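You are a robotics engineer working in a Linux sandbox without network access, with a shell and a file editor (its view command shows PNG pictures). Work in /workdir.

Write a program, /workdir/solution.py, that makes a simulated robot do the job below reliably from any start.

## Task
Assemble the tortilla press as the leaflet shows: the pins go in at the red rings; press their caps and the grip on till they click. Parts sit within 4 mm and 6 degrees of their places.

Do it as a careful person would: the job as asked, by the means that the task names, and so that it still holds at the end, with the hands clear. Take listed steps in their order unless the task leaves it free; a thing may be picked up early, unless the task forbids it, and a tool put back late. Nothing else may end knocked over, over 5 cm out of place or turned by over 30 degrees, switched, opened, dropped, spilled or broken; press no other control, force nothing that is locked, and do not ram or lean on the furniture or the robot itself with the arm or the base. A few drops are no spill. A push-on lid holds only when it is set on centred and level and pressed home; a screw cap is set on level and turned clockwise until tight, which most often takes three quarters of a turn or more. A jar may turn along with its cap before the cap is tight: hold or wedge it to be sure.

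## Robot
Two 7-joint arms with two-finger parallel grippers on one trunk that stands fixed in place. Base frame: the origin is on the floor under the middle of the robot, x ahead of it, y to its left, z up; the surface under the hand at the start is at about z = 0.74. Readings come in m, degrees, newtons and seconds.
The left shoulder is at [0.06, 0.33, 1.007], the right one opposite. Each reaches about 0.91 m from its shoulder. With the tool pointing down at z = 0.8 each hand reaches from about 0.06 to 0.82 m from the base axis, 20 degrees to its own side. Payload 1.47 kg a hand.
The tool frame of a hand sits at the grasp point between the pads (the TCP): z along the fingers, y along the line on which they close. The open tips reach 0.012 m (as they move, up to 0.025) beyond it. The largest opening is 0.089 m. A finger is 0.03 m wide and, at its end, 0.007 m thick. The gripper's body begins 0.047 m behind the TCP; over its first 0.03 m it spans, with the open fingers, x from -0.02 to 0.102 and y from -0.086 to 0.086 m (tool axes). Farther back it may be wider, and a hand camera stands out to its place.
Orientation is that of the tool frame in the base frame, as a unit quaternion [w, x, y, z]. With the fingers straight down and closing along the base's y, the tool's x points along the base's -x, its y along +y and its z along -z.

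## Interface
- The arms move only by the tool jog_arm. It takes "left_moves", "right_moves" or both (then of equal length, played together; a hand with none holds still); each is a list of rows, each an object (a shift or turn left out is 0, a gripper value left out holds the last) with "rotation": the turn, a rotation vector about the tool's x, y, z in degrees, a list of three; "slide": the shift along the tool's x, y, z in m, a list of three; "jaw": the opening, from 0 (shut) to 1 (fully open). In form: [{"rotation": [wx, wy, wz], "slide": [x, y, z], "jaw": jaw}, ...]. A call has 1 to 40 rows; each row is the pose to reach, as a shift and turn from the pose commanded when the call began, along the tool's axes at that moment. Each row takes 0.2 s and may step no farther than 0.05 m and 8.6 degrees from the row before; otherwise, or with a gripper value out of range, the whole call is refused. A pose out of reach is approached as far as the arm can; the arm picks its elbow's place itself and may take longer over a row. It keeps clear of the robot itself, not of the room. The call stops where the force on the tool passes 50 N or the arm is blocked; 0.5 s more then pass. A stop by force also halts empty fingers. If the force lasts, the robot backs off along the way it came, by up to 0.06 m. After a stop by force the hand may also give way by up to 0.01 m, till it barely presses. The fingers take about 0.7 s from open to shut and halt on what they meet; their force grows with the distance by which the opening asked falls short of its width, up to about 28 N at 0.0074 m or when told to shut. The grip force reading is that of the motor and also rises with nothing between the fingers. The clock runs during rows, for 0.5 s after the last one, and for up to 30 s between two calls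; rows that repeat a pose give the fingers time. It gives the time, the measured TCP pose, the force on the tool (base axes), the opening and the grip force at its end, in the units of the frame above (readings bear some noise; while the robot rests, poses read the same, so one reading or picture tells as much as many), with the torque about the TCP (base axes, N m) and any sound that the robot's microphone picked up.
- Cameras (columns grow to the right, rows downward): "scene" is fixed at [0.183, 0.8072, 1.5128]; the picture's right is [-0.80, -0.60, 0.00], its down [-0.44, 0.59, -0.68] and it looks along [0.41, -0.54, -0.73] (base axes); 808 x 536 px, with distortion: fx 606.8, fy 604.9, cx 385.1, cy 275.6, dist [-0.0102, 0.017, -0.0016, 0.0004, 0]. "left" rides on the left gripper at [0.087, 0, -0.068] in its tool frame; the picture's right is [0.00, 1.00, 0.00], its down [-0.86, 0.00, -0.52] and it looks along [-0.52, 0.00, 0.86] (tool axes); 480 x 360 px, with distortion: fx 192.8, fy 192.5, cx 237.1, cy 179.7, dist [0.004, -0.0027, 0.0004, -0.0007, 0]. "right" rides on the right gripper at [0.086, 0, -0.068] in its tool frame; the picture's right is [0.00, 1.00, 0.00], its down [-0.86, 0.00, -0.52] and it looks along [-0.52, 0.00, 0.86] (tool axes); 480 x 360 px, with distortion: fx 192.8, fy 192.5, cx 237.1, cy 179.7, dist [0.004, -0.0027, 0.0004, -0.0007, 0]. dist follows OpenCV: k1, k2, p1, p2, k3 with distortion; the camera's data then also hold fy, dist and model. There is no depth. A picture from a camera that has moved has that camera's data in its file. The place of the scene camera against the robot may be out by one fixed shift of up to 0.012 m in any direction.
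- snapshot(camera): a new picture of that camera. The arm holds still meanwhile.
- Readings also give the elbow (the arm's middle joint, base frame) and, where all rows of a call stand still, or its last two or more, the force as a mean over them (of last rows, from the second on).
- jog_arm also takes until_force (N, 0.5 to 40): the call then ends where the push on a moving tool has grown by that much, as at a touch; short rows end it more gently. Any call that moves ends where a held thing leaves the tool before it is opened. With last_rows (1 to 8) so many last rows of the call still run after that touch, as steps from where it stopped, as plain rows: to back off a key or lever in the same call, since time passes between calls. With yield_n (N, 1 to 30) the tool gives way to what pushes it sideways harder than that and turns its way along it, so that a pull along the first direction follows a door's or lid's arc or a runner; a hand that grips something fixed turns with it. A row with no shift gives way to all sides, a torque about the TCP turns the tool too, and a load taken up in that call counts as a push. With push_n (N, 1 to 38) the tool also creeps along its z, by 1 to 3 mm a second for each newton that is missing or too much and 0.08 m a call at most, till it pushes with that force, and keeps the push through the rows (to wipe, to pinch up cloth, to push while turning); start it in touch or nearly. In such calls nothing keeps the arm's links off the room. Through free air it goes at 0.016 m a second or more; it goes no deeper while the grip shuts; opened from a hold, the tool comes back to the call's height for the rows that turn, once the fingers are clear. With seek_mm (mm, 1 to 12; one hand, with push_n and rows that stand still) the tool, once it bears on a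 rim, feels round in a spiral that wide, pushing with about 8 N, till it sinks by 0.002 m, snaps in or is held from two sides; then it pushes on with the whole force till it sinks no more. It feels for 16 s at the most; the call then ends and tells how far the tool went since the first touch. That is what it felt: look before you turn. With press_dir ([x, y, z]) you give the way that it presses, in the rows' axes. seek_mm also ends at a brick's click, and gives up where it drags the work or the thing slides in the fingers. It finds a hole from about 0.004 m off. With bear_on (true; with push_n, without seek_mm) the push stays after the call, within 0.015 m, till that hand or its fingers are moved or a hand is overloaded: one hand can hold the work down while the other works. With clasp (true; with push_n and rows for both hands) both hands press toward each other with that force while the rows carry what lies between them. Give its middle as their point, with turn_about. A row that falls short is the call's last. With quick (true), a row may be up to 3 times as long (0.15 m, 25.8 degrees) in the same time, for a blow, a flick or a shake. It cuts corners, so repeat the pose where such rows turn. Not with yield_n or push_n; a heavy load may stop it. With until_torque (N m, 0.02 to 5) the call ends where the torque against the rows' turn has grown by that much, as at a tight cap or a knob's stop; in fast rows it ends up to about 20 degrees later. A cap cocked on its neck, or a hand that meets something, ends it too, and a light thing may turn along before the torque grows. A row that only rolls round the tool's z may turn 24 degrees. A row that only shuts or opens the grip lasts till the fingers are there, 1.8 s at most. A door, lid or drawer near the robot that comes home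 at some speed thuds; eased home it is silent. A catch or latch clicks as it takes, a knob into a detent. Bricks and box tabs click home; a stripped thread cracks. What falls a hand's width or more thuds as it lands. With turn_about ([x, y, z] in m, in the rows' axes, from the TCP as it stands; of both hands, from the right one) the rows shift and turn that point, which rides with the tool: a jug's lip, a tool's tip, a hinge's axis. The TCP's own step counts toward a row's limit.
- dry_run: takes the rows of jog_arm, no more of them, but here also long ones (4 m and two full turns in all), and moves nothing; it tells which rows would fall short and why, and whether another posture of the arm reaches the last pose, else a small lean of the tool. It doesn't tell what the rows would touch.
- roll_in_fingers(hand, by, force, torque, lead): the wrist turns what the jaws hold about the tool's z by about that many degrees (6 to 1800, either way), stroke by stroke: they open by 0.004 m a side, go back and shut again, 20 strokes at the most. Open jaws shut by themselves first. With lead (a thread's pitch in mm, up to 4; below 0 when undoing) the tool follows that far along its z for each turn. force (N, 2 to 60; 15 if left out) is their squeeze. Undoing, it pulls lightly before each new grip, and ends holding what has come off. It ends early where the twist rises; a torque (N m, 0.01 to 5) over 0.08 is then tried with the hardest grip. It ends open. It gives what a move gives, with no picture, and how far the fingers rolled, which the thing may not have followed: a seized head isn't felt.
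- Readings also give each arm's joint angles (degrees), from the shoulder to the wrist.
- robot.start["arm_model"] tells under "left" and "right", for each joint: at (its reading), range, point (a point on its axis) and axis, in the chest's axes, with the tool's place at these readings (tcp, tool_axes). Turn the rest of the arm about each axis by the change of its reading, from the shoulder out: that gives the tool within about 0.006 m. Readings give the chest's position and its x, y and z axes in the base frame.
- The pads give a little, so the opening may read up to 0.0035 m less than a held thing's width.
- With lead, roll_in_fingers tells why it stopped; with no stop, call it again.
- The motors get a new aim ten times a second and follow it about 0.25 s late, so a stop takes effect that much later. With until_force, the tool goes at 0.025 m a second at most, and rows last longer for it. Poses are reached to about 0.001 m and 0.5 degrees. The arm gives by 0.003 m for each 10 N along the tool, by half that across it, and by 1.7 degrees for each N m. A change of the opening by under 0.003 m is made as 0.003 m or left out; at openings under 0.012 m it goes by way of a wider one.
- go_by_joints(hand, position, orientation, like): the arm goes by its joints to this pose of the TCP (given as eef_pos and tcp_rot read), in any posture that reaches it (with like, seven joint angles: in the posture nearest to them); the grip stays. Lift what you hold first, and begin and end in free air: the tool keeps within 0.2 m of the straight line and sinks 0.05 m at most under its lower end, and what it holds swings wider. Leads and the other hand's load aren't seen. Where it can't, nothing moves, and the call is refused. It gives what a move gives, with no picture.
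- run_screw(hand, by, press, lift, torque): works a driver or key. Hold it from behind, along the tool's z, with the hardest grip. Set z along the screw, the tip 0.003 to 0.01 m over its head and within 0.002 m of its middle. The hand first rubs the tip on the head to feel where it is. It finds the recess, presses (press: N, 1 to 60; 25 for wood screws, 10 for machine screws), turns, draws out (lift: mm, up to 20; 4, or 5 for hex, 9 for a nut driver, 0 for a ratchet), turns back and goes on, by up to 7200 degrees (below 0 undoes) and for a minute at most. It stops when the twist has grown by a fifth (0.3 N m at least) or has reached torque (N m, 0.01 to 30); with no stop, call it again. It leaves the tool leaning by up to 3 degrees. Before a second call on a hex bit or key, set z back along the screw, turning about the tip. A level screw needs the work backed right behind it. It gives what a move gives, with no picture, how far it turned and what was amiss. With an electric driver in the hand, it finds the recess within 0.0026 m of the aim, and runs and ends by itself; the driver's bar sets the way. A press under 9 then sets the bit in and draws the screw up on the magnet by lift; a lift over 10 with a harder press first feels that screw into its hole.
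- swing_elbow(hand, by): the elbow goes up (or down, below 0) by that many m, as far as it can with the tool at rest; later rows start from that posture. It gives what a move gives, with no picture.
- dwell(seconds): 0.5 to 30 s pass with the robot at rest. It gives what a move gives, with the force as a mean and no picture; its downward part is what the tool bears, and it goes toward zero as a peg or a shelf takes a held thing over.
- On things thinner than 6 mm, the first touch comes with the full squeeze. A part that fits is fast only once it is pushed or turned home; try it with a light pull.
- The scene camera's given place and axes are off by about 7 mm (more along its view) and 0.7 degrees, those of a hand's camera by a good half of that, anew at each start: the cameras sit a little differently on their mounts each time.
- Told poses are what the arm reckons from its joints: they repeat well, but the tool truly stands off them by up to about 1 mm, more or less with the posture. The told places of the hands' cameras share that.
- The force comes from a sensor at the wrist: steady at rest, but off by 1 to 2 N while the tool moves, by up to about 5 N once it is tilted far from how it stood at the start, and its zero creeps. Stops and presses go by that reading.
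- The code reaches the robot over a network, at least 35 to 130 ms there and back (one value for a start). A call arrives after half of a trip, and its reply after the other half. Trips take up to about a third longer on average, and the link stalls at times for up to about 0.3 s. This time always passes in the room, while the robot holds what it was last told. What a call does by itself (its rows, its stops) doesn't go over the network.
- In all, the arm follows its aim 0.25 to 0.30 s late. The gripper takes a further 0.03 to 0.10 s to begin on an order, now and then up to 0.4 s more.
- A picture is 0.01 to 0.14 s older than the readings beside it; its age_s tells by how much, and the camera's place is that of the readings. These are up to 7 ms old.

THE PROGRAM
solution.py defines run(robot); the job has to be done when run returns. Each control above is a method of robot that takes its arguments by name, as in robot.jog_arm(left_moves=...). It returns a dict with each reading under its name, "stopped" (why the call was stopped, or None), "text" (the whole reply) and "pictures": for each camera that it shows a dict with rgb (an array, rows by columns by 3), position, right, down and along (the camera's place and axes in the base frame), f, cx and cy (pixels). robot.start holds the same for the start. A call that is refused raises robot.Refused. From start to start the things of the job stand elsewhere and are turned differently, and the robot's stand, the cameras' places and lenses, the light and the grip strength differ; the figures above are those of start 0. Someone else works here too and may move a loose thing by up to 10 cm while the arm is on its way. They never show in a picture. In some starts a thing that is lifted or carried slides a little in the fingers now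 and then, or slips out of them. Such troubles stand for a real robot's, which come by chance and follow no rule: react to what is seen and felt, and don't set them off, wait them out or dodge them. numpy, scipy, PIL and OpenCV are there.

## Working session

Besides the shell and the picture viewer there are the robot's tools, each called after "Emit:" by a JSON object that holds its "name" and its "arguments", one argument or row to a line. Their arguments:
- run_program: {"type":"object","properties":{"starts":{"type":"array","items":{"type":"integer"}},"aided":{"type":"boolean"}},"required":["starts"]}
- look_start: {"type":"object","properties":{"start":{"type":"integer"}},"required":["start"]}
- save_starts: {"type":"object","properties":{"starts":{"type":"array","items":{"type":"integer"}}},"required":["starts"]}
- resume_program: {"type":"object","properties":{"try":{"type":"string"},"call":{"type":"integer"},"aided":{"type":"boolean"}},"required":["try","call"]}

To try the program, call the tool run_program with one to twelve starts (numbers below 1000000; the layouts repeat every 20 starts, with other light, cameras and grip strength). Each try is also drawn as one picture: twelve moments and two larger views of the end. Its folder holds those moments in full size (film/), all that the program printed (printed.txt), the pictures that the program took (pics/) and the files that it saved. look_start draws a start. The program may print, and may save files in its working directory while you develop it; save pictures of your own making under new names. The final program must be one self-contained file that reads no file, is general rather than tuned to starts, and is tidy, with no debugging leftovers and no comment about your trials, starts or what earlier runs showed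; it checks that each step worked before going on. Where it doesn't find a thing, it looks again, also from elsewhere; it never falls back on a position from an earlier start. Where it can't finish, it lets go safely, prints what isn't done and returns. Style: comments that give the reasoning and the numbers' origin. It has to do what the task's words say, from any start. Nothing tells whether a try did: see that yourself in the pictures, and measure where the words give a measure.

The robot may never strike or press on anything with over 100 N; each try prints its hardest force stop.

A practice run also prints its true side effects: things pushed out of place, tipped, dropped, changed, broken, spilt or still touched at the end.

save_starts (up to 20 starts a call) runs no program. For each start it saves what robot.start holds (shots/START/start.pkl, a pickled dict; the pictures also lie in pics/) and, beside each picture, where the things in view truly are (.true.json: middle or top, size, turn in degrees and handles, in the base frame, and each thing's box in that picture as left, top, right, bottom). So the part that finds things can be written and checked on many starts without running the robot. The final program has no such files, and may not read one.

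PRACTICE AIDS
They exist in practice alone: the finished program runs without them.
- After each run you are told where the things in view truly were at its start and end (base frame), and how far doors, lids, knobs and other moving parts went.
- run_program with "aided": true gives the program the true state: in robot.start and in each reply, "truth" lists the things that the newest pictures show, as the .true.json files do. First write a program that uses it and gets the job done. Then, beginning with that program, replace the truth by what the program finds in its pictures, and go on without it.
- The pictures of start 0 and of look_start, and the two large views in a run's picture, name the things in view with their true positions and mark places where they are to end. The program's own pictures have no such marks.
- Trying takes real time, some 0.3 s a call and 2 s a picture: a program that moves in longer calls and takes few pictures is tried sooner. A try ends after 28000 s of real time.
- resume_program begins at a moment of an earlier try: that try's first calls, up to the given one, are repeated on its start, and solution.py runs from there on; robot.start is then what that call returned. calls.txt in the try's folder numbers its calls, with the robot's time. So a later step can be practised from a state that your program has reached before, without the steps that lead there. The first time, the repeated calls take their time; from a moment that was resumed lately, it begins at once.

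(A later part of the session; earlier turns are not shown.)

Emit:
{"name": "run_program", "arguments": {
  "starts": [74,60,62,65,67,69]
}}

```text
start 74: the program ran to its end; ended at 583 s after 256 calls; force stops 0; side effects: none; picture: runs/017_start74/film.png
truly, at the start (base frame, m): press base middle [0.616, 0.18, 0.796], turned 84.0 degrees; press lid middle [0.596, 0.444, 0.763], turned -94.0 degrees; press lever middle [0.727, 0.01, 0.754], turned -86.0 degrees; hinge pin middle [0.494, -0.093, 0.76], turned -95.0 degrees; hinge pin middle [0.548, -0.097, 0.76], turned -95.0 degrees; lever grip middle [0.702, -0.069, 0.752], turned -105.0 degrees; end cap middle [0.624, -0.061, 0.751], turned 19.0 degrees; end cap middle [0.633, -0.2, 0.751], turned 19.0 degrees; pin rest middle [0.521, -0.09, 0.75], turned -95.0 degrees
truly, at the end (base frame, m): press base middle [0.616, 0.18, 0.796], turned 84.0 degrees; press lid middle [0.596, 0.182, 0.793], turned 84.0 degrees; press lever middle [0.638, 0.176, 0.831], turned 84.0 degrees; hinge pin middle [0.5, 0.195, 0.794], turned 4.0 degrees; hinge pin middle [0.548, -0.097, 0.76], turned -77.0 degrees; lever grip middle [0.702, -0.069, 0.752], turned -105.0 degrees; end cap middle [0.624, -0.061, 0.751], turned 19.0 degrees; end cap middle [0.633, -0.2, 0.751], turned 19.0 degrees; brass wing nut middle [0.485, 0.735, 0.75], turned -90.0 degrees; brass wing nut middle [0.545, 0.735, 0.75], turned -90.0 degrees; drip pan middle [0.625, 0.655, 0.752], turned 0.0 degrees; pressure knob middle [0.61, 0.745, 0.779], turned -90.0 degrees; lower bearing middle [0.485, 0.81, 0.753], turned -90.0 degrees; upper bearing middle [0.547, 0.81, 0.775], turned -90.0 degrees; parts board middle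 [0.61, 0.805, 0.758], turned -90.0 degrees; coil spring middle [0.61, 0.815, 0.761], turned -90.0 degrees
#144 DROP lever [616.0, 252.0, 906.0]
#144 lever: the lever slipped out of the fingers
#191 DROP lever [643.0, 264.0, 908.0]
#191 lever: the lever slipped out of the fingers
#215 DROP lever [651.0, 204.0, 906.0]
#215 lever: the lever slipped out of the fingers
#253 RESULT lever seated
#256 calls 256 real 691 cpu 49

start 60: the program ran to its end; ended at 439 s after 219 calls; force stops 0; side effects: none; picture: runs/017_start60/film.png
truly, at the start (base frame, m): press base middle [0.634, 0.201, 0.796], turned -89.0 degrees; press lid middle [0.585, 0.478, 0.763], turned -24.0 degrees; press lever middle [0.733, 0.071, 0.754], turned -90.0 degrees; hinge pin middle [0.436, -0.091, 0.76], turned -94.0 degrees; hinge pin middle [0.49, -0.095, 0.76], turned -94.0 degrees; lever grip middle [0.673, 0.001, 0.752], turned -65.0 degrees; end cap middle [0.556, -0.02, 0.751], turned 39.0 degrees; end cap middle [0.538, -0.118, 0.751], turned -14.0 degrees; pin rest middle [0.463, -0.088, 0.75], turned -94.0 degrees
truly, at the end (base frame, m): press base middle [0.596, 0.203, 0.796], turned -88.0 degrees; press lid middle [0.616, 0.204, 0.793], turned -88.0 degrees; press lever middle [0.574, 0.203, 0.831], turned -89.0 degrees; hinge pin middle [0.712, 0.204, 0.794], turned -178.0 degrees; hinge pin middle [0.49, -0.095, 0.76], turned -74.0 degrees; lever grip middle [0.673, 0.001, 0.752], turned -65.0 degrees; end cap middle [0.556, -0.02, 0.751], turned 39.0 degrees; end cap middle [0.538, -0.118, 0.751], turned -14.0 degrees; drip pan middle [0.575, 0.705, 0.752], turned 0.0 degrees; parts board middle [0.56, 0.855, 0.758], turned -90.0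 degrees
#136 DROP lever [602.0, 164.0, 905.0]
#136 lever: the lever slipped out of the fingers
#158 DROP lever [561.0, 202.0, 906.0]
#158 lever: the lever slipped out of the fingers
#179 DROP lever [561.0, 201.0, 906.0]
#179 lever: the lever slipped out of the fingers
#216 RESULT lever seated
#219 calls 219 real 488 cpu 38

start 62: the program ran to its end; ended at 634 s after 314 calls; force stops 0; side effects: none; picture: runs/017_start62/film.png
truly, at the start (base frame, m): press base middle [0.601, 0.153, 0.796], turned -96.0 degrees; press lid middle [0.65, 0.418, 0.763], turned 61.0 degrees; press lever middle [0.658, 0.005, 0.754], turned -90.0 degrees; hinge pin middle [0.507, -0.082, 0.76], turned -103.0 degrees; hinge pin middle [0.56, -0.094, 0.76], turned -103.0 degrees; lever grip middle [0.64, -0.1, 0.752], turned -63.0 degrees; end cap middle [0.703, -0.077, 0.751], turned 8.0 degrees; end cap middle [0.844, -0.135, 0.751], turned 21.0 degrees; pin rest middle [0.535, -0.083, 0.75], turned -103.0 degrees
truly, at the end (base frame, m): press base middle [0.602, 0.155, 0.796], turned -95.0 degrees; press lid middle [0.621, 0.155, 0.793], turned -95.0 degrees; press lever middle [0.577, 0.156, 0.831], turned -96.0 degrees; hinge pin middle [0.507, -0.082, 0.76], turned -121.0 degrees; hinge pin middle [0.717, 0.142, 0.794], turned 175.0 degrees; lever grip middle [0.64, -0.1, 0.752], turned -63.0 degrees; end cap middle [0.703, -0.077, 0.751], turned 8.0 degrees; drip pan middle [0.625, 0.655, 0.752], turned 0.0 degrees; pressure knob middle [0.61, 0.745, 0.779], turned -90.0 degrees
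#120 DROP lever [562.0, 159.0, 908.0]
#120 lever: the lever slipped out of the fingers
#163 lever: the lever is not to be found
#234 lever: the lever is not to be found
#261 lever: the fingers missed the lever
#267 lever: the fingers missed the lever
#299 lever: the fingers missed the lever
#305 lever: the fingers missed the lever
#311 lever: the fingers missed the lever
#311 RESULT False
#314 calls 314 real 719 cpu 70

start 65: the program ran to its end; ended at 532 s after 223 calls; force stops 0; side effects: none; picture: runs/017_start65/film.png
truly, at the start (base frame, m): press base middle [0.608, 0.303, 0.796], turned -80.0 degrees; press lid middle [0.574, 0.57, 0.763], turned 1.0 degrees; press lever middle [0.749, 0.113, 0.754], turned -94.0 degrees; hinge pin middle [0.498, 0.012, 0.76], turned -95.0 degrees; hinge pin middle [0.552, 0.008, 0.76], turned -95.0 degrees; lever grip middle [0.803, 0.012, 0.752], turned -114.0 degrees; end cap middle [0.645, 0.006, 0.751], turned 42.0 degrees; end cap middle [0.662, -0.075, 0.751], turned 3.0 degrees; pin rest middle [0.525, 0.015, 0.75], turned -95.0 degrees
truly, at the end (base frame, m): press base middle [0.608, 0.303, 0.796], turned -80.0 degrees; press lid middle [0.627, 0.308, 0.793], turned -80.0 degrees; press lever middle [0.585, 0.299, 0.831], turned -80.0 degrees; hinge pin middle [0.498, 0.012, 0.76], turned -114.0 degrees; hinge pin middle [0.723, 0.323, 0.794], turned -170.0 degrees; lever grip middle [0.803, 0.012, 0.752], turned -114.0 degrees; end cap middle [0.645, 0.006, 0.751], turned 42.0 degrees; end cap middle [0.662, -0.075, 0.751], turned 3.0 degrees; drip pan middle [0.625, 0.755, 0.752], turned 0.0 degrees; pressure knob middle [0.61, 0.845, 0.779], turned -90.0 degrees
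#117 DROP lever [624.0, 237.0, 907.0]
#117 lever: the lever slipped out of the fingers
#156 DROP lever [570.0, 297.0, 907.0]
#156 lever: the lever slipped out of the fingers
#178 DROP lever [548.0, 293.0, 934.0]
#178 lever: the lever slipped out of the fingers
#219 RESULT lever seated
#223 calls 223 real 634 cpu 61

start 67: the program ran to its end; ended at 620 s after 285 calls; force stops 0; side effects: press lever was dropped, not set down; picture: runs/017_start67/film.png
truly, at the start (base frame, m): press base middle [0.606, 0.204, 0.796], turned -94.0 degrees; press lid middle [0.627, 0.501, 0.763], turned -19.0 degrees; press lever middle [0.717, 0.041, 0.754], turned -80.0 degrees; hinge pin middle [0.479, -0.1, 0.76], turned -74.0 degrees; hinge pin middle [0.531, -0.086, 0.76], turned -74.0 degrees; lever grip middle [0.771, -0.044, 0.752], turned -87.0 degrees; end cap middle [0.606, -0.142, 0.751], turned -17.0 degrees; end cap middle [0.705, -0.144, 0.751], turned 9.0 degrees; pin rest middle [0.503, -0.088, 0.75], turned -74.0 degrees
truly, at the end (base frame, m): press base middle [0.606, 0.204, 0.796], turned -94.0 degrees; press lid middle [0.626, 0.202, 0.793], turned -94.0 degrees; press lever middle [0.581, 0.205, 0.831], turned 86.0 degrees; hinge pin middle [0.722, 0.195, 0.794], turned 176.0 degrees; hinge pin middle [0.531, -0.086, 0.76], turned -57.0 degrees; lever grip middle [0.771, -0.044, 0.752], turned -87.0 degrees; end cap middle [0.606, -0.142, 0.751], turned -17.0 degrees; end cap middle [0.705, -0.144, 0.751], turned 9.0 degrees; drip pan middle [0.625, 0.705, 0.752], turned 0.0 degrees; pressure knob middle [0.61, 0.795, 0.779], turned -90.0 degrees; parts board middle [0.61, 0.855, 0.758], turned -90.0 degrees
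#122 DROP lever [565.0, 205.0, 907.0]
#122 lever: the lever slipped out of the fingers
#171 DROP lever [581.0, 151.0, 905.0]
#171 lever: the lever slipped out of the fingers
#243 DROP lever [554.0, 288.0, 907.0]
#243 lever: the lever slipped out of the fingers
#282 RESULT lever seated
#285 calls 285 real 672 cpu 54

start 69: the program ran to its end; ended at 511 s after 254 calls; force stops 0; side effects: none; picture: runs/017_start69/film.png
truly, at the start (base frame, m): press base middle [0.599, 0.154, 0.796], turned -87.0 degrees; press lid middle [0.548, 0.435, 0.763], turned 154.0 degrees; press lever middle [0.528, 0.001, 0.754], turned -92.0 degrees; hinge pin middle [0.459, -0.168, 0.76], turned -80.0 degrees; hinge pin middle [0.512, -0.159, 0.76], turned -80.0 degrees; lever grip middle [0.642, -0.111, 0.752], turned -99.0 degrees; end cap middle [0.548, -0.054, 0.751], turned 33.0 degrees; end cap middle [0.657, -0.18, 0.751], turned 40.0 degrees; pin rest middle [0.485, -0.159, 0.75], turned -80.0 degrees
truly, at the end (base frame, m): press base middle [0.599, 0.154, 0.796], turned -87.0 degrees; press lid middle [0.619, 0.157, 0.793], turned -87.0 degrees; press lever middle [0.578, 0.154, 0.831], turned -86.0 degrees; hinge pin middle [0.716, 0.16, 0.794], turned -176.0 degrees; hinge pin middle [0.512, -0.159, 0.76], turned -60.0 degrees; lever grip middle [0.642, -0.111, 0.752], turned -99.0 degrees; end cap middle [0.548, -0.054, 0.751], turned 33.0 degrees; end cap middle [0.657, -0.18, 0.751], turned 40.0 degrees; brass wing nut middle [0.435, 0.735, 0.75], turned -90.0 degrees; drip pan middle [0.575, 0.655, 0.752], turned 0.0 degrees; pressure knob middle [0.56, 0.745, 0.779], turned -90.0 degrees; brass wing nut middle [0.495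, 0.735, 0.75], turned -90.0 degrees; lower bearing middle [0.435, 0.81, 0.753], turned -90.0 degrees; parts board middle [0.56, 0.805, 0.758], turned -90.0 degrees; upper bearing middle [0.497, 0.81, 0.775], turned -90.0 degrees; coil spring middle [0.56, 0.815, 0.761], turned -90.0 degrees
#119 DROP lever [565.0, 152.0, 907.0]
#119 lever: the lever slipped out of the fingers
#140 DROP lever [565.0, 152.0, 905.0]
#140 lever: the lever slipped out of the fingers
#161 DROP lever [560.0, 152.0, 906.0]
#161 lever: the lever slipped out of the fingers
#194 lever: the lever is not where it was
#230 lever: the lever is not where it was
#251 RESULT lever seated
#254 calls 254 real 610 cpu 55
```

```bash
cd /workdir && for n in 74 60 62 65 67 69; do echo == $n; sed -n '/STEP lever$/,$p' runs/017_start$n/log.txt | grep -E "FALLEN|PLAN|PRINT|DRAG|signs" | cut -c1-120 | sed 's/  */ /g'; done; sed -n '/DROP lever/,$p' runs/017_start62/log.txt | grep snap | head -12 | tr '\n' ' '
```

```text
== 74
 signs 0.87 0.66
 PLAN lever left [705.2, 7.9, 773.3] -176/30 -> [490.0, 521.9, 773.3] -90/30 stage
 PLAN lever left [490.0, 533.0, 770.3] 90/0 -> [651.1, 174.8, 846.9] 174/0 final
PRINT DROP lever [616.0, 252.0, 906.0]
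PRINT lever: the lever slipped out of the fingers
 FALLEN True 0.035 [623.5, 326.6, 757.1] ypr [68.0, 89.0, -7.0] 0.72
 PLAN lever left [624.2, 340.3, 782.1] 164/1 -> [637.0, 580.2, 778.2] 180/50 stage
 FALLEN True 0.035 [640.8, 589.0, 739.3] ypr [90.0, -0.0, 0.0] 0.57
 signs 0.68 0.37
 PLAN lever left [632.8, 588.5, 771.3] 180/15 -> [646.4, 175.3, 848.3] 174/15 final
PRINT DROP lever [643.0, 264.0, 908.0]
PRINT lever: the lever slipped out of the fingers
 FALLEN True 0.035 [653.3, 347.1, 739.9] ypr [84.0, -1.0, 0.0] 0.75
 signs 0.53 0.53
 PLAN lever left [649.3, 347.6, 770.0] 174/1 -> [651.1, 174.8, 846.9] 174/0 final
PRINT DROP lever [651.0, 204.0, 906.0]
PRINT lever: the lever slipped out of the fingers
 FALLEN True 0.035 [656.2, 258.6, 786.7] ypr [82.0, -0.0, 0.0] 0.54
 signs 0.48 0.38
 PLAN lever left [652.9, 259.8, 816.9] 172/0 -> [651.1, 174.8, 846.9] 174/0 final
 signs 0.52 0.44
PRINT RESULT lever seated
PRINT calls 256 real 691 cpu 49
== 60
 signs 0.54 0.64
 PLAN lever left [716.6, 71.1, 770.2] 180/15 -> [556.6, 201.5, 846.2] -178/15 final
PRINT DROP lever [602.0, 164.0, 905.0]
PRINT lever: the lever slipped out of the fingers
 FALLEN True 0.035 [641.6, 121.0, 786.6] ypr [-99.0, -3.0, 0.0] 0.65
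 signs 0.51 0.5
 PLAN lever left [644.6, 122.0, 817.0] 172/3 -> [560.8, 201.6, 846.8] -178/0 final
PRINT DROP lever [561.0, 202.0, 906.0]
PRINT lever: the lever slipped out of the fingers
 FALLEN True 0.035 [573.2, 180.1, 836.5] ypr [-95.0, -2.0, -11.0] 0.57
 signs 0.65 0.37
 PLAN lever left [581.9, 180.5, 865.4] 175/11 -> [560.8, 201.6, 846.8] -178/0 final
PRINT DROP lever [561.0, 201.0, 906.0]
PRINT lever: the lever slipped out of the fingers
 FALLEN True 0.035 [572.1, 181.4, 836.4] ypr [-94.0, -2.0, -11.0] 0.6
 signs 0.62 0.41
 PLAN lever left [581.1, 181.8, 865.3] 176/11 -> [560.8, 201.6, 846.8] -178/0 final
 signs 0.59 0.34
PRINT RESULT lever seated
PRINT calls 219 real 488 cpu 38
== 62
 signs 0.57 0.55
 PLAN lever left [641.3, 6.5, 771.2] -180/15 -> [561.5, 158.7, 850.2] 175/15 final
PRINT DROP lever [562.0, 159.0, 908.0]
PRINT lever: the lever slipped out of the fingers
 FALLEN False 0.035 
PRINT lever: the lever is not to be found
 FALLEN False 0.035 
PRINT lever: the lever is not to be found
 FALLEN True 0.035 [562.0, 172.5, 850.5] ypr [-96.0, 66.0, 0.0] 0.45
 PLAN lever left [564.6, 169.5, 878.8] 174/24 -> [583.0, 359.8, 778.2] 180/50 stage
PRINT lever: the fingers missed the lever
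 PLAN lever left [564.6, 171.4, 878.8] 174/24 -> [693.0, 477.5, 778.2] -120/50 stage
PRINT lever: the fingers missed the lever
 PLAN lever left [564.7, 171.7, 878.8] 174/24 -> [693.0, 477.5, 778.2] -120/50 stage
PRINT lever: the fingers missed the lever
 PLAN lever left [564.4, 171.4, 878.8] 174/24 -> [693.0, 477.5, 778.2] -120/50 stage
PRINT lever: the fingers missed the lever
 PLAN lever left [564.3, 171.5, 878.8] 174/24 -> [693.0, 477.5, 778.2] -120/50 stage
PRINT lever: the fingers missed the lever
PRINT RESULT False
PRINT calls 314 real 719 cpu 70
== 65
 signs 0.58 0.57
 PLAN lever left [734.5, 115.9, 771.1] 176/15 -> [570.1, 296.9, 848.8] -170/15 final
PRINT DROP lever [624.0, 237.0, 907.0]
PRINT lever: the lever slipped out of the fingers
 FALLEN False 0.035 
 FALLEN True 0.012 [662.0, 88.5, 738.4] ypr [97.0, 0.0, -0.0] 0.5
 signs 0.84 -0.46
 PLAN lever left [660.3, 87.9, 770.6] -173/15 -> [570.1, 296.9, 848.8] -170/15 final
PRINT DROP lever [570.0, 297.0, 907.0]
PRINT lever: the lever slipped out of the fingers
 FALLEN True 0.035 [582.7, 266.1, 826.4] ypr [-82.0, -45.0, -22.0] 0.65
 signs 0.64 0.21
 PLAN lever left [560.6, 295.1, 858.5] -174/45 -> [539.5, 291.3, 852.6] -170/15 final
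PRINT DROP lever [548.0, 293.0, 934.0]
PRINT lever: the lever slipped out of the fingers
 FALLEN True 0.035 [572.5, 258.1, 826.6] ypr [-107.0, -15.0, -21.0] 0.49
 signs 0.64 0.21
 PLAN lever left [583.8, 262.6, 855.8] 162/16 -> [570.1, 296.9, 848.8] -170/15 final
 signs 0.47 0.38
 signs 0.72 0.29
PRINT RESULT lever seated
PRINT calls 223 real 634 cpu 61
== 67
 signs 0.49 0.29
 PLAN lever left [701.3, 38.0, 771.5] -170/15 -> [565.8, 205.5, 848.7] 177/15 final
PRINT DROP lever [565.0, 205.0, 907.0]
PRINT lever: the lever slipped out of the fingers
 FALLEN False 0.035 
 FALLEN True 0.012 [603.2, 42.5, 739.3] ypr [-89.0, -0.0, 0.0] 0.65
 signs 0.85 0.52
 PLAN lever left [606.1, 42.5, 769.5] -179/0 -> [570.5, 205.2, 847.3] 177/0 final
PRINT DROP lever [581.0, 151.0, 905.0]
PRINT lever: the lever slipped out of the fingers
 FALLEN True 0.035 [588.6, 95.6, 757.4] ypr [-48.0, 90.0, 51.0] 0.71
 DRAG_CLEAR lever
 FALLEN True 0.035 [586.9, 60.4, 757.2] ypr [-111.0, 90.0, -15.0] 0.79
 PLAN lever left [588.6, 46.3, 782.1] 174/0 -> [480.2, 593.0, 778.2] -90/50 stage
 FALLEN True 0.035 [486.9, 589.1, 739.2] ypr [0.0, -4.0, -0.0] 0.74
 signs 0.46 0.42
 PLAN lever left [485.2, 591.9, 769.3] -90/4 -> [570.5, 205.2, 847.3] 177/0 final
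PRINT DROP lever [554.0, 288.0, 907.0]
PRINT lever: the lever slipped out of the fingers
 FALLEN True 0.035 [512.3, 382.1, 739.4] ypr [-71.0, -1.0, -0.0] 0.76
 signs 0.62 0.63
 PLAN lever left [515.4, 383.1, 769.6] -161/1 -> [570.5, 205.2, 847.3] 177/0 final
 signs 0.68 0.39
PRINT RESULT lever seated
PRINT calls 285 real 672 cpu 54
== 69
 signs 0.57 0.31
 PLAN lever left [517.4, 1.6, 769.8] 179/0 -> [564.6, 152.3, 847.2] -177/0 final
PRINT DROP lever [565.0, 152.0, 907.0]
PRINT lever: the lever slipped out of the fingers
 FALLEN True 0.035 [551.1, 127.8, 839.7] ypr [-87.0, -0.0, -13.0] 0.52
 signs 0.78 0.46
 PLAN lever left [560.1, 128.0, 866.4] -177/13 -> [564.6, 152.3, 845.2] -177/0 final
PRINT DROP lever [565.0, 152.0, 905.0]
PRINT lever: the lever slipped out of the fingers
 FALLEN True 0.035 [564.2, 121.9, 827.6] ypr [-93.0, -10.0, -22.0] 0.64
 signs 0.65 0.26
 PLAN lever left [573.9, 126.5, 855.0] 176/12 -> [560.4, 152.1, 846.7] -177/15 final
PRINT DROP lever [560.0, 152.0, 906.0]
PRINT lever: the lever slipped out of the fingers
 FALLEN True 0.035 [560.0, 148.3, 814.1] ypr [-87.0, -7.0, 1.0] 0.51
 signs 0.0 0.0
 FALLEN False 0.035 
 FALLEN True 0.012 [559.2, 151.2, 816.7] ypr [-87.0, -0.0, 0.0] 0.59
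PRINT lever: the lever is not where it was
 signs 0.0 0.0
 FALLEN True 0.035 [559.7, 149.5, 815.9] ypr [-87.0, -4.0, 1.0] 0.53
PRINT lever: the lever is not where it was
 signs 0.47 0.34
 PLAN lever left [561.4, 152.0, 846.2] -177/4 -> [565.7, 152.6, 847.1] -177/0 final
 signs 0.63 0.5
PRINT RESULT lever seated
PRINT calls 254 real 610 cpu 55
  # 123 snap left   # 126 snap left   # 132 snap right   # 135 snap right   # 138 snap right   # 145 snap left   # 148 snap left   # 151 snap left   # 157 snap right   # 160 snap right   # 163 snap right   # 169 snap left 
```

```bash
cd /workdir && python dev/show.py runs/017_start62 1 3 123r 126r 132r 135r 138r 145r && cp tmp/a.png tmp/b.png && sed -n '/DROP lever/,/# 139/p' runs/017_start62/log.txt | cut -c1-140 | grep -v "fit " ; sed -n '/FALLEN True/,/missed/p' runs/017_start62/log.txt | cut -c1-140 | head -24
```

```text
PRINT DROP lever [562.0, 159.0, 908.0]
PRINT lever: the lever slipped out of the fingers
 LOCATE lever
  # 122 t257 jog   L [463.9, 157.7, 963.8] 180/20 w88.8 F[-0.07, 0.06, 0.14] el[0.02, 0.33, 1.3] 
  # 123 snap left
  # 125 t264 jog   L [543.6, 126.8, 986.0] 30/20 w88.8 F[-0.26, 0.02, 0.19] el[0.13, 0.29, 1.29] 
  # 126 snap left
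  # 128 t268 jog   L [401.5, 520.9, 1000.0] 130/0 w88.8 F[0.07, 0.06, 0.21] el[0.02, 0.34, 1.3] 
  # 129 t270 go_by_joints   L [401.5, 520.9, 999.8] 130/0 w88.8 F[0.1, 0.1, 0.0] el[0.03, 0.32, 1.3] 
  # 131 t276 jog   R [496.9, 165.0, 947.9] -60/20 w88.8 F[0.09, 0.15, 0.62] el[0.21, -0.24, 1.24] 
  # 132 snap right
  FALLEN False 0.035  
  # 134 t285 jog   R [499.2, 83.3, 964.0] -120/20 w88.8 F[-0.32, -0.13, 0.53] el[0.16, -0.27, 1.28] 
  # 135 snap right
  # 137 t289 jog   R [567.2, 144.3, 959.2] -150/20 w88.8 F[0.02, -0.23, 0.54] el[0.22, -0.22, 1.23] 
  # 138 snap right
  # 140 t297 jog   R [400.0, -519.7, 1002.3] -130/0 w88.8 F[-0.21, -0.29, 0.97] el[0.02, -0.34, 1.3] 
  # 141 t298 jog 10.0  R [400.0, -519.8, 1000.4] -130/0 w88.8 F[-0.12, -0.07, 0.83] 
  # 142 t300 go_by_joints   R [400.0, -519.7, 1000.5] -130/0 w88.8 F[-0.3, -0.1, 0.6] el[0.03, -0.32, 1.3] 
  # 144 t304 jog   L [620.4, 440.0, 979.5] 55/0 w88.8 F[0.3, -0.34, 0.25] el[0.2, 0.37, 1.27] 
  # 145 snap left
  # 147 t308 jog   L [600.1, 360.7, 981.2] 145/0 w88.8 F[-0.02, 0.03, 0.31] el[0.18, 0.34, 1.28] 
  # 148 snap left
  # 150 t313 jog   L [580.4, 310.2, 980.1] -125/0 w88.8 F[0.38, 0.31, 0.34] el[0.16, 0.32, 1.29] 
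  # 151 snap left
  # 153 t318 jog   L [400.6, 520.1, 1000.0] 130/0 w88.8 F[0.53, 0.08, 0.08] el[0.01, 0.35, 1.3] 
  # 154 t320 go_by_joints   L [400.4, 520.2, 999.7] 130/0 w88.8 F[0.7, -0.1, 0.3] el[0.03, 0.32, 1.3] 
  # 156 t324 jog   R [619.6, -159.9, 979.7] -55/0 w88.8 F[0.18, 0.1, 0.65] el[0.22, -0.31, 1.26] 
  # 157 snap right
  # 159 t328 jog   R [640.6, -159.8, 979.8] -145/0 w88.8 F[-0.05, 0.02, 0.81] el[0.24, -0.29, 1.24] 
  # 160 snap right
  # 162 t333 jog   R [579.8, -89.6, 980.1] 125/0 w88.8 F[-0.13, -0.07, 0.47] el[0.19, -0.26, 1.26] 
  # 163 snap right
PRINT lever: the lever is not to be found
  # 165 t341 jog   R [398.8, -519.2, 1001.0] -130/0 w88.8 F[-0.14, -0.3, 0.75] el[0.0, -0.37, 1.3] 
  # 166 t343 go_by_joints   R [398.6, -519.2, 1001.3] -130/0 w88.8 F[-0.3, 0.1, 0.8] el[0.03, -0.31, 1.3] 
  # 168 t346 jog   L [620.3, 319.6, 980.4] 125/0 w88.8 F[0.24, 0.1, 0.13] el[0.2, 0.34, 1.27] 
  # 169 snap left
  # 171 t351 jog   L [599.9, 241.0, 979.9] -145/0 w88.8 F[0.23, -0.09, 0.18] el[0.18, 0.32, 1.28] 
  # 172 snap left
  # 174 t355 jog   L [579.9, 189.7, 980.8] -55/0 w88.8 F[0.17, 0.27, 0.22] el[0.17, 0.3, 1.28] 
  # 175 snap left
  # 177 t362 jog   L [400.4, 520.0, 999.7] 130/0 w88.8 F[0.01, 0.02, 0.29] el[0.01, 0.36, 1.3] 
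  # 178 t363 go_by_joints   L [400.6, 520.0, 999.3] 130/0 w88.8 F[0.4, -0.2, 0.2] el[0.03, 0.32, 1.3] 
  # 180 t368 jog   R [618.6, -39.8, 979.4] -125/0 w88.8 F[-0.17, -0.01, 0.45] el[0.26, -0.27, 1.22] 
  # 181 snap right
  # 183 t373 jog   R [640.2, -39.3, 979.9] 145/0 w88.8 F[-0.21, -0.14, 0.87] el[0.27, -0.24, 1.2] 
  # 184 snap right
  # 186 t377 jog   R [580.1, 29.9, 979.8] 55/0 w88.8 F[-0.29, -0.25, 0.67] el[0.23, -0.21, 1.22] 
  # 187 snap right
 STOCK
 LOCATE lever
  # 189 t389 jog   R [465.2, 159.9, 963.1] 180/20 w88.8 F[-0.4, -0.09, 0.68] el[0.17, -0.2, 1.25] 
  # 190 snap right
  # 192 t396 jog   R [400.5, -519.5, 1001.6] -130/0 w88.8 F[-0.37, -0.3, 0.28] el[0.0, -0.38, 1.3] 
  # 193 t397 go_by_joints   R [400.7, -519.4, 1001.2] -130/0 w88.8 F[-0.2, -0.2, 0.7] el[0.03, -0.31, 1.3] 
  # 195 t401 jog   L [541.8, 125.9, 985.8] 30/20 w88.8 F[0.33, -0.08, 0.27] el[0.14, 0.3, 1.29] 
  # 196 snap left
  # 198 t406 jog   L [402.4, 521.3, 999.1] 130/0 w88.8 F[0.18, 0.16, 0.03] el[0.03, 0.32, 1.3] 
  # 199 t407 jog 10.0  L [400.6, 519.8, 1000.1] 130/0 w88.8 F[0.13, -0.19, 0.2] 
  # 200 t408 go_by_joints   L [400.6, 519.8, 1000.1] 130/0 w88.8 F[0.1, -0.3, 0.1] el[0.03, 0.32, 1.3] 
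  # 202 t414 jog   R [497.6, 164.2, 946.5] -60/20 w88.8 F[-0.12, -0.16, 0.5] el[0.21, -0.24, 1.25] 
  # 203 snap right
  FALLEN False 0.035  
  # 205 t422 jog   R [562.7, 60.4, 964.2] -90/20 w88.8 F[-0.27, -0.31, 0.52] el[0.23, -0.28, 1.25] 
  # 206 snap right
  # 208 t426 jog   R [516.7, 79.1, 966.8] -90/20 w88.8 F[0.01, -0.19, 0.44] el[0.18, -0.28, 1.27] 
  # 209 snap right
  # 211 t434 jog   R [396.0, -518.9, 1000.9] -130/0 w88.8 F[-0.18, -0.41, 0.73] el[0.02, -0.32, 1.3] 
  # 212 t435 jog 10.0  R [400.5, -519.8, 1000.1] -130/0 w88.8 F[0.34, -0.04, 0.6] 
  # 213 t436 go_by_joints   R [400.5, -519.6, 1000.0] -130/0 w88.8 F[-0.2, 0.0, 0.4] el[0.03, -0.32, 1.3] 
  # 215 t439 jog   L [619.9, 410.1, 964.7] 72/0 w88.8 F[0.42, -0.04, 0.38] el[0.2, 0.36, 1.27] 
  # 216 snap left
  # 218 t443 jog   L [600.2, 330.4, 965.3] 163/0 w88.8 F[0.09, -0.15, 0.18] el[0.18, 0.33, 1.28] 
  # 219 snap left
  # 221 t448 jog   L [580.5, 280.0, 965.5] -107/0 w88.8 F[0.27, 0.02, 0.18] el[0.16, 0.32, 1.29] 
  # 222 snap left
  # 224 t454 jog   L [401.3, 520.7, 999.5] 130/0 w88.8 F[0.17, -0.1, 0.02] el[0.01, 0.35, 1.3] 
  # 225 t455 go_by_joints   L [401.3, 520.4, 999.5] 130/0 w88.8 F[0.1, 0.0, 0.1] el[0.03, 0.32, 1.3] 
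  # 227 t459 jog   R [619.7, -129.8, 965.4] -73/0 w88.8 F[-0.02, 0.28, 0.66] el[0.23, -0.3, 1.25] 
  # 228 snap right
  # 230 t464 jog   R [640.6, -129.8, 964.3] -163/0 w88.8 F[-0.14, 0.23, 0.28] el[0.24, -0.28, 1.24] 
  # 231 snap right
  # 233 t468 jog   R [580.2, -60.0, 964.8] 108/0 w88.8 F[-0.36, -0.12, 0.4] el[0.2, -0.25, 1.26] 
  # 234 snap right
PRINT lever: the lever is not to be found
 LOCATE lever
  # 236 t481 jog   R [465.5, 159.1, 962.4] 180/20 w88.8 F[-0.33, -0.02, 0.54] el[0.17, -0.2, 1.25] 
  # 237 snap right
  # 239 t487 jog   R [402.7, -520.0, 998.5] -130/0 w88.8 F[-0.18, -0.29, 0.51] el[-0.0, -0.39, 1.29] 
  # 240 t488 jog 10.0  R [400.3, -519.4, 1000.1] -130/0 w88.8 F[-0.19, -0.11, 0.56] 
  # 241 t490 go_by_joints   R [400.4, -519.0, 999.9] -130/0 w88.8 F[-0.3, -0.4, 0.5] el[0.03, -0.32, 1.3] 
  # 243 t494 jog   L [543.1, 126.8, 985.6] 30/20 w88.8 F[0.14, -0.12, 0.35] el[0.14, 0.3, 1.29] 
  # 244 snap left
  # 246 t499 jog   L [399.2, 520.0, 999.0] 130/0 w88.8 F[0.21, 0.04, 0.39] el[0.03, 0.32, 1.3] 
  # 247 t500 go_by_joints   L [399.3, 519.9, 999.0] 130/0 w88.8 F[0.2, -0.2, 0.5] el[0.03, 0.32, 1.3] 
  # 249 t506 jog   R [498.0, 163.9, 948.2] -60/20 w88.8 F[-0.03, 0.01, 0.32] el[0.21, -0.24, 1.25] 
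  # 250 snap right
  FALLEN True 0.035 [562.0, 172.5, 850.5] ypr [-96.0, 66.0, 0.0] 0.45
 PLAN lever left [564.6, 169.5, 878.8] 174/24 -> [583.0, 359.8, 778.2] 180/50 stage
 PICK lever
  # 252 t517 jog   R [398.7, -519.4, 1002.8] -130/0 w88.8 F[-0.34, -0.45, 0.59] el[0.03, -0.31, 1.3] 
  # 253 t518 jog 10.0  R [400.0, -520.1, 999.8] -130/0 w88.8 F[-0.28, -0.19, 0.23] 
  # 254 t519 go_by_joints   R [400.0, -520.1, 999.9] -130/0 w88.8 F[-0.5, -0.1, 0.3] el[0.03, -0.32, 1.3] 
  # 256 t524 jog   L [566.4, 188.0, 919.8] 174/24 w36.8 F[0.3, -0.16, 0.13] el[0.18, 0.33, 1.28] 
  # 257 snap left
  # 258 t527 jog 10.0  L [565.7, 171.8, 879.5] 174/24 w36.8 F[0.2, 0.47, 0.46] 
  # 259 t528 jog   L [565.5, 171.8, 879.7] 174/24 w0.0 F[0.47, 0.19, 0.34] el[0.2, 0.33, 1.27] 
  # 260 t530 jog   L [565.5, 171.8, 879.6] 174/24 w32.0 F[0.56, 0.2, 0.28] el[0.2, 0.33, 1.27] 
  # 261 t533 jog 10.0  L [567.6, 190.6, 920.9] 174/24 w32.0 F[0.01, -0.15, 0.19] 
PRINT lever: the fingers missed the lever
 PLAN lever left [564.6, 171.4, 878.8] 174/24 -> [693.0, 477.5, 778.2] -120/50 stage
 PICK lever
  # 262 t534 jog 10.0  L [566.3, 189.7, 919.4] 174/24 w36.0 F[0.11, 0.27, 0.16] 
  # 263 snap left
  # 264 t538 jog 10.0  L [564.6, 172.0, 879.5] 174/24 w36.0 F[0.01, 0.25, 0.04] 
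  # 265 t539 jog   L [564.6, 172.0, 879.5] 174/24 w0.0 F[0.02, 0.25, 0.03] el[0.19, 0.33, 1.27] 
  # 266 t541 jog   L [564.6, 172.0, 879.6] 174/24 w32.0 F[0.01, 0.24, 0.05] el[0.19, 0.33, 1.27] 
  # 267 t544 jog 10.0  L [566.5, 190.4, 920.8] 174/24 w32.0 F[-0.09, -0.12, -0.13] 
PRINT lever: the fingers missed the lever
  # 269 t549 jog   L [619.9, 379.7, 949.7] 90/0 w88.8 F[0.25, 0.18, 0.59] el[0.2, 0.36, 1.27] 
  # 270 snap left
  # 272 t553 jog   L [600.1, 300.8, 950.4] 180/0 w88.8 F[0.38, 0.3, 0.07] el[0.18, 0.33, 1.28] 
  # 273 snap left
  # 275 t558 jog   L [580.9, 250.6, 950.3] -90/0 w88.8 F[0.13, 0.26, 0.32] el[0.17, 0.32, 1.28] 
  # 276 snap left
  # 278 t564 jog   L [400.4, 519.7, 1000.5] 130/0 w88.8 F[0.19, 0.11, 0.13] el[0.02, 0.35, 1.3] 
  # 279 t565 go_by_joints   L [400.4, 519.6, 1000.6] 130/0 w88.8 F[-0.1, 0.3, 0.5] el[0.03, 0.32, 1.3] 
  # 281 t569 jog   R [619.9, -99.5, 949.8] -90/0 w88.8 F[-0.01, 0.09, 0.61] el[0.24, -0.29, 1.24] 
  # 282 snap right
  # 284 t574 jog   R [640.0, -100.1, 950.7] -180/0 w88.8 F[-0.08, -0.06, 0.49] el[0.25, -0.27, 1.23] 
  # 285 snap right
  # 287 t578 jog   R [580.1, -29.0, 949.2] 90/0 w88.8 F[-0.2, 0.01, 0.59] el[0.21, -0.23, 1.25] 
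  # 288 snap right
 STOCK
 PLAN lever left [564.7, 171.7, 878.8] 174/24 -> [693.0, 477.5, 778.2] -120/50 stage
 PICK lever
  # 290 t591 jog   R [434.3, -424.2, 988.4] -158/0 w88.8 F[-0.32, -0.29, 0.87] el[0.02, -0.36, 1.3] 
  # 291 t593 jog   R [399.8, -519.4, 1000.3] -130/0 w88.8 F[-0.27, -0.32, 0.4] el[0.0, -0.37, 1.3] 
  # 292 t595 go_by_joints   R [399.7, -519.0, 1000.4] -130/0 w88.8 F[-0.3, -0.2, 0.6] el[0.03, -0.32, 1.3] 
  # 294 t599 jog   L [566.1, 189.9, 920.2] 174/24 w37.2 F[0.28, -0.24, -0.08] el[0.18, 0.33, 1.28] 
  # 295 snap left
  # 296 t602 jog 10.0  L [564.2, 171.5, 879.4] 174/24 w37.2 F[0.29, 0.32, -0.29] 
  # 297 t604 jog   L [564.3, 171.6, 879.4] 174/24 w0.0 F[0.2, 0.33, -0.26] el[0.19, 0.33, 1.27] 
  # 298 t605 jog   L [564.3, 171.6, 879.4] 174/24 w32.0 F[0.19, 0.33, -0.26] el[0.19, 0.33, 1.27] 
  # 299 t608 jog 10.0  L [566.1, 190.7, 920.0] 174/24 w32.0 F[0.0, 0.08, -0.16] 
PRINT lever: the fingers missed the lever
 PLAN lever left [564.4, 171.4, 878.8] 174/24 -> [693.0, 477.5, 778.2] -120/50 stage
 PICK lever
  # 300 t610 jog 10.0  L [566.7, 189.7, 919.8] 174/24 w36.0 F[0.2, 0.08, 0.05] 
  # 301 snap left
  # 302 t613 jog 10.0  L [565.0, 171.2, 878.9] 174/24 w36.0 F[-0.05, 0.16, 0.19] 
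  # 303 t614 jog   L [565.0, 171.3, 878.9] 174/24 w0.0 F[-0.13, 0.19, 0.37] el[0.2, 0.33, 1.27] 
  # 304 t616 jog   L [565.0, 171.3, 878.9] 174/24 w32.0 F[-0.11, 0.2, 0.37] el[0.2, 0.33, 1.27] 
  # 305 t618 jog 10.0  L [567.1, 189.9, 920.1] 174/24 w32.0 F[0.0, 0.32, 0.08] 
PRINT lever: the fingers missed the lever
 PLAN lever left [564.3, 171.5, 878.8] 174/24 -> [693.0, 477.5, 778.2] -120/50 stage
 PICK lever
  # 306 t620 jog 10.0  L [566.1, 189.4, 920.0] 174/24 w36.0 F[0.1, 0.18, 0.15] 
  # 307 snap left
  # 308 t623 jog 10.0  L [564.9, 172.4, 879.0] 174/24 w36.0 F[-0.1, 0.14, 0.19] 
  # 309 t625 jog   L [564.8, 172.4, 879.0] 174/24 w0.0 F[-0.35, 0.42, 0.12] el[0.19, 0.33, 1.27] 
  # 310 t626 jog   L [564.8, 172.5, 879.0] 174/24 w32.0 F[-0.42, 0.45, 0.1] el[0.19, 0.33, 1.27] 
  # 311 t629 jog 10.0  L [566.3, 191.0, 919.7] 174/24 w32.0 F[-0.03, -0.03, -0.09] 
PRINT lever: the fingers missed the lever
PRINT RESULT False
  # 313 t633 jog   L [401.4, 519.9, 1000.9] 130/0 w32.0 F[-0.31, 0.38, 0.05] el[0.03, 0.32, 1.3] 
  # 314 t634 go_by_joints   L [401.4, 519.9, 1000.9] 130/0 w32.0 F[-0.2, 0.2, 0.1] el[0.03, 0.32, 1.3] 
PRINT calls 314 real 719 cpu 70
  FALLEN True 0.035 [562.0, 172.5, 850.5] ypr [-96.0, 66.0, 0.0] 0.45
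 PLAN lever left [564.6, 169.5, 878.8] 174/24 -> [583.0, 359.8, 778.2] 180/50 stage
 PICK lever
  # 252 t517 jog   R [398.7, -519.4, 1002.8] -130/0 w88.8 F[-0.34, -0.45, 0.59] el[0.03, -0.31, 1.3] 
  # 253 t518 jog 10.0  R [400.0, -520.1, 999.8] -130/0 w88.8 F[-0.28, -0.19, 0.23] 
  # 254 t519 go_by_joints   R [400.0, -520.1, 999.9] -130/0 w88.8 F[-0.5, -0.1, 0.3] el[0.03, -0.32, 1.3] 
  # 256 t524 jog   L [566.4, 188.0, 919.8] 174/24 w36.8 F[0.3, -0.16, 0.13] el[0.18, 0.33, 1.28] 
  # 257 snap left
      fit lever 0.30 [-0.7, -0.2, -1.7] [-0.3, 0.0, 0.1]
  # 258 t527 jog 10.0  L [565.7, 171.8, 879.5] 174/24 w36.8 F[0.2, 0.47, 0.46] 
  # 259 t528 jog   L [565.5, 171.8, 879.7] 174/24 w0.0 F[0.47, 0.19, 0.34] el[0.2, 0.33, 1.27] 
  # 260 t530 jog   L [565.5, 171.8, 879.6] 174/24 w32.0 F[0.56, 0.2, 0.28] el[0.2, 0.33, 1.27] 
  # 261 t533 jog 10.0  L [567.6, 190.6, 920.9] 174/24 w32.0 F[0.01, -0.15, 0.19] 
PRINT lever: the fingers missed the lever
```

View /workdir/tmp/b.png

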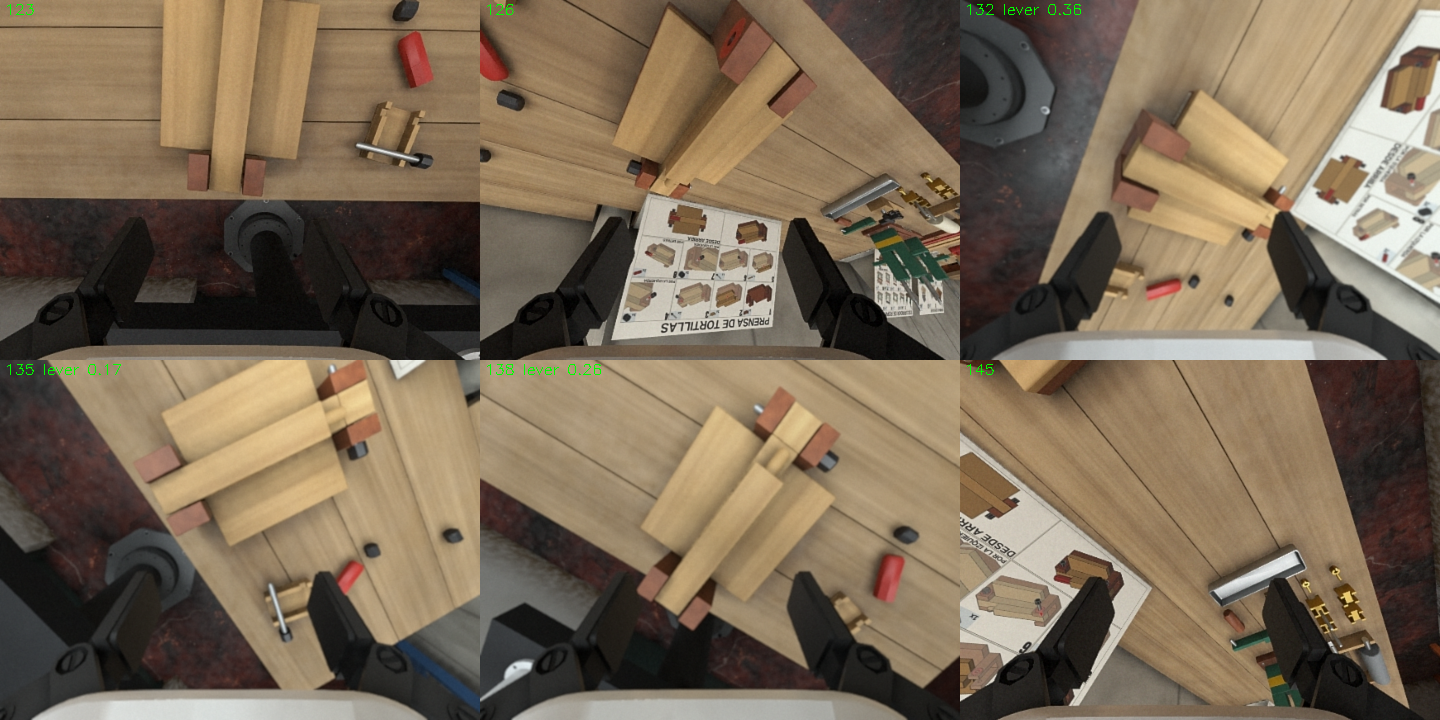

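```bash
cd /workdir && ls && wc -l src/*.py && cat dev/build.sh && mkdir -p bak/src_ctx10 && cp src/*.py bak/src_ctx10/
```

```text
__pycache__
bak
dev
exp
pics
runs
shots
solution.py
src
start0
tmp
   211 src/a_geometry.py
   188 src/b_parts.py
   465 src/c_vision.py
   238 src/d_world.py
   154 src/e_arms.py
   350 src/f_planner.py
   365 src/g_handler.py
   422 src/h_job.py
  2393 total
#!/bin/bash
# build.sh final | dev [experiment]
cd /workdir
if [ "$1" = final ]; then cat src/*.py | grep -v '# DEV$' > solution.py
else cat src/*.py > solution.py; grep -q '^def run' solution.py || echo 'def run(robot): pass' >> solution.py; cat dev/rec.py $2 >> solution.py; fi
python -m py_compile solution.py && wc -l solution.py
```

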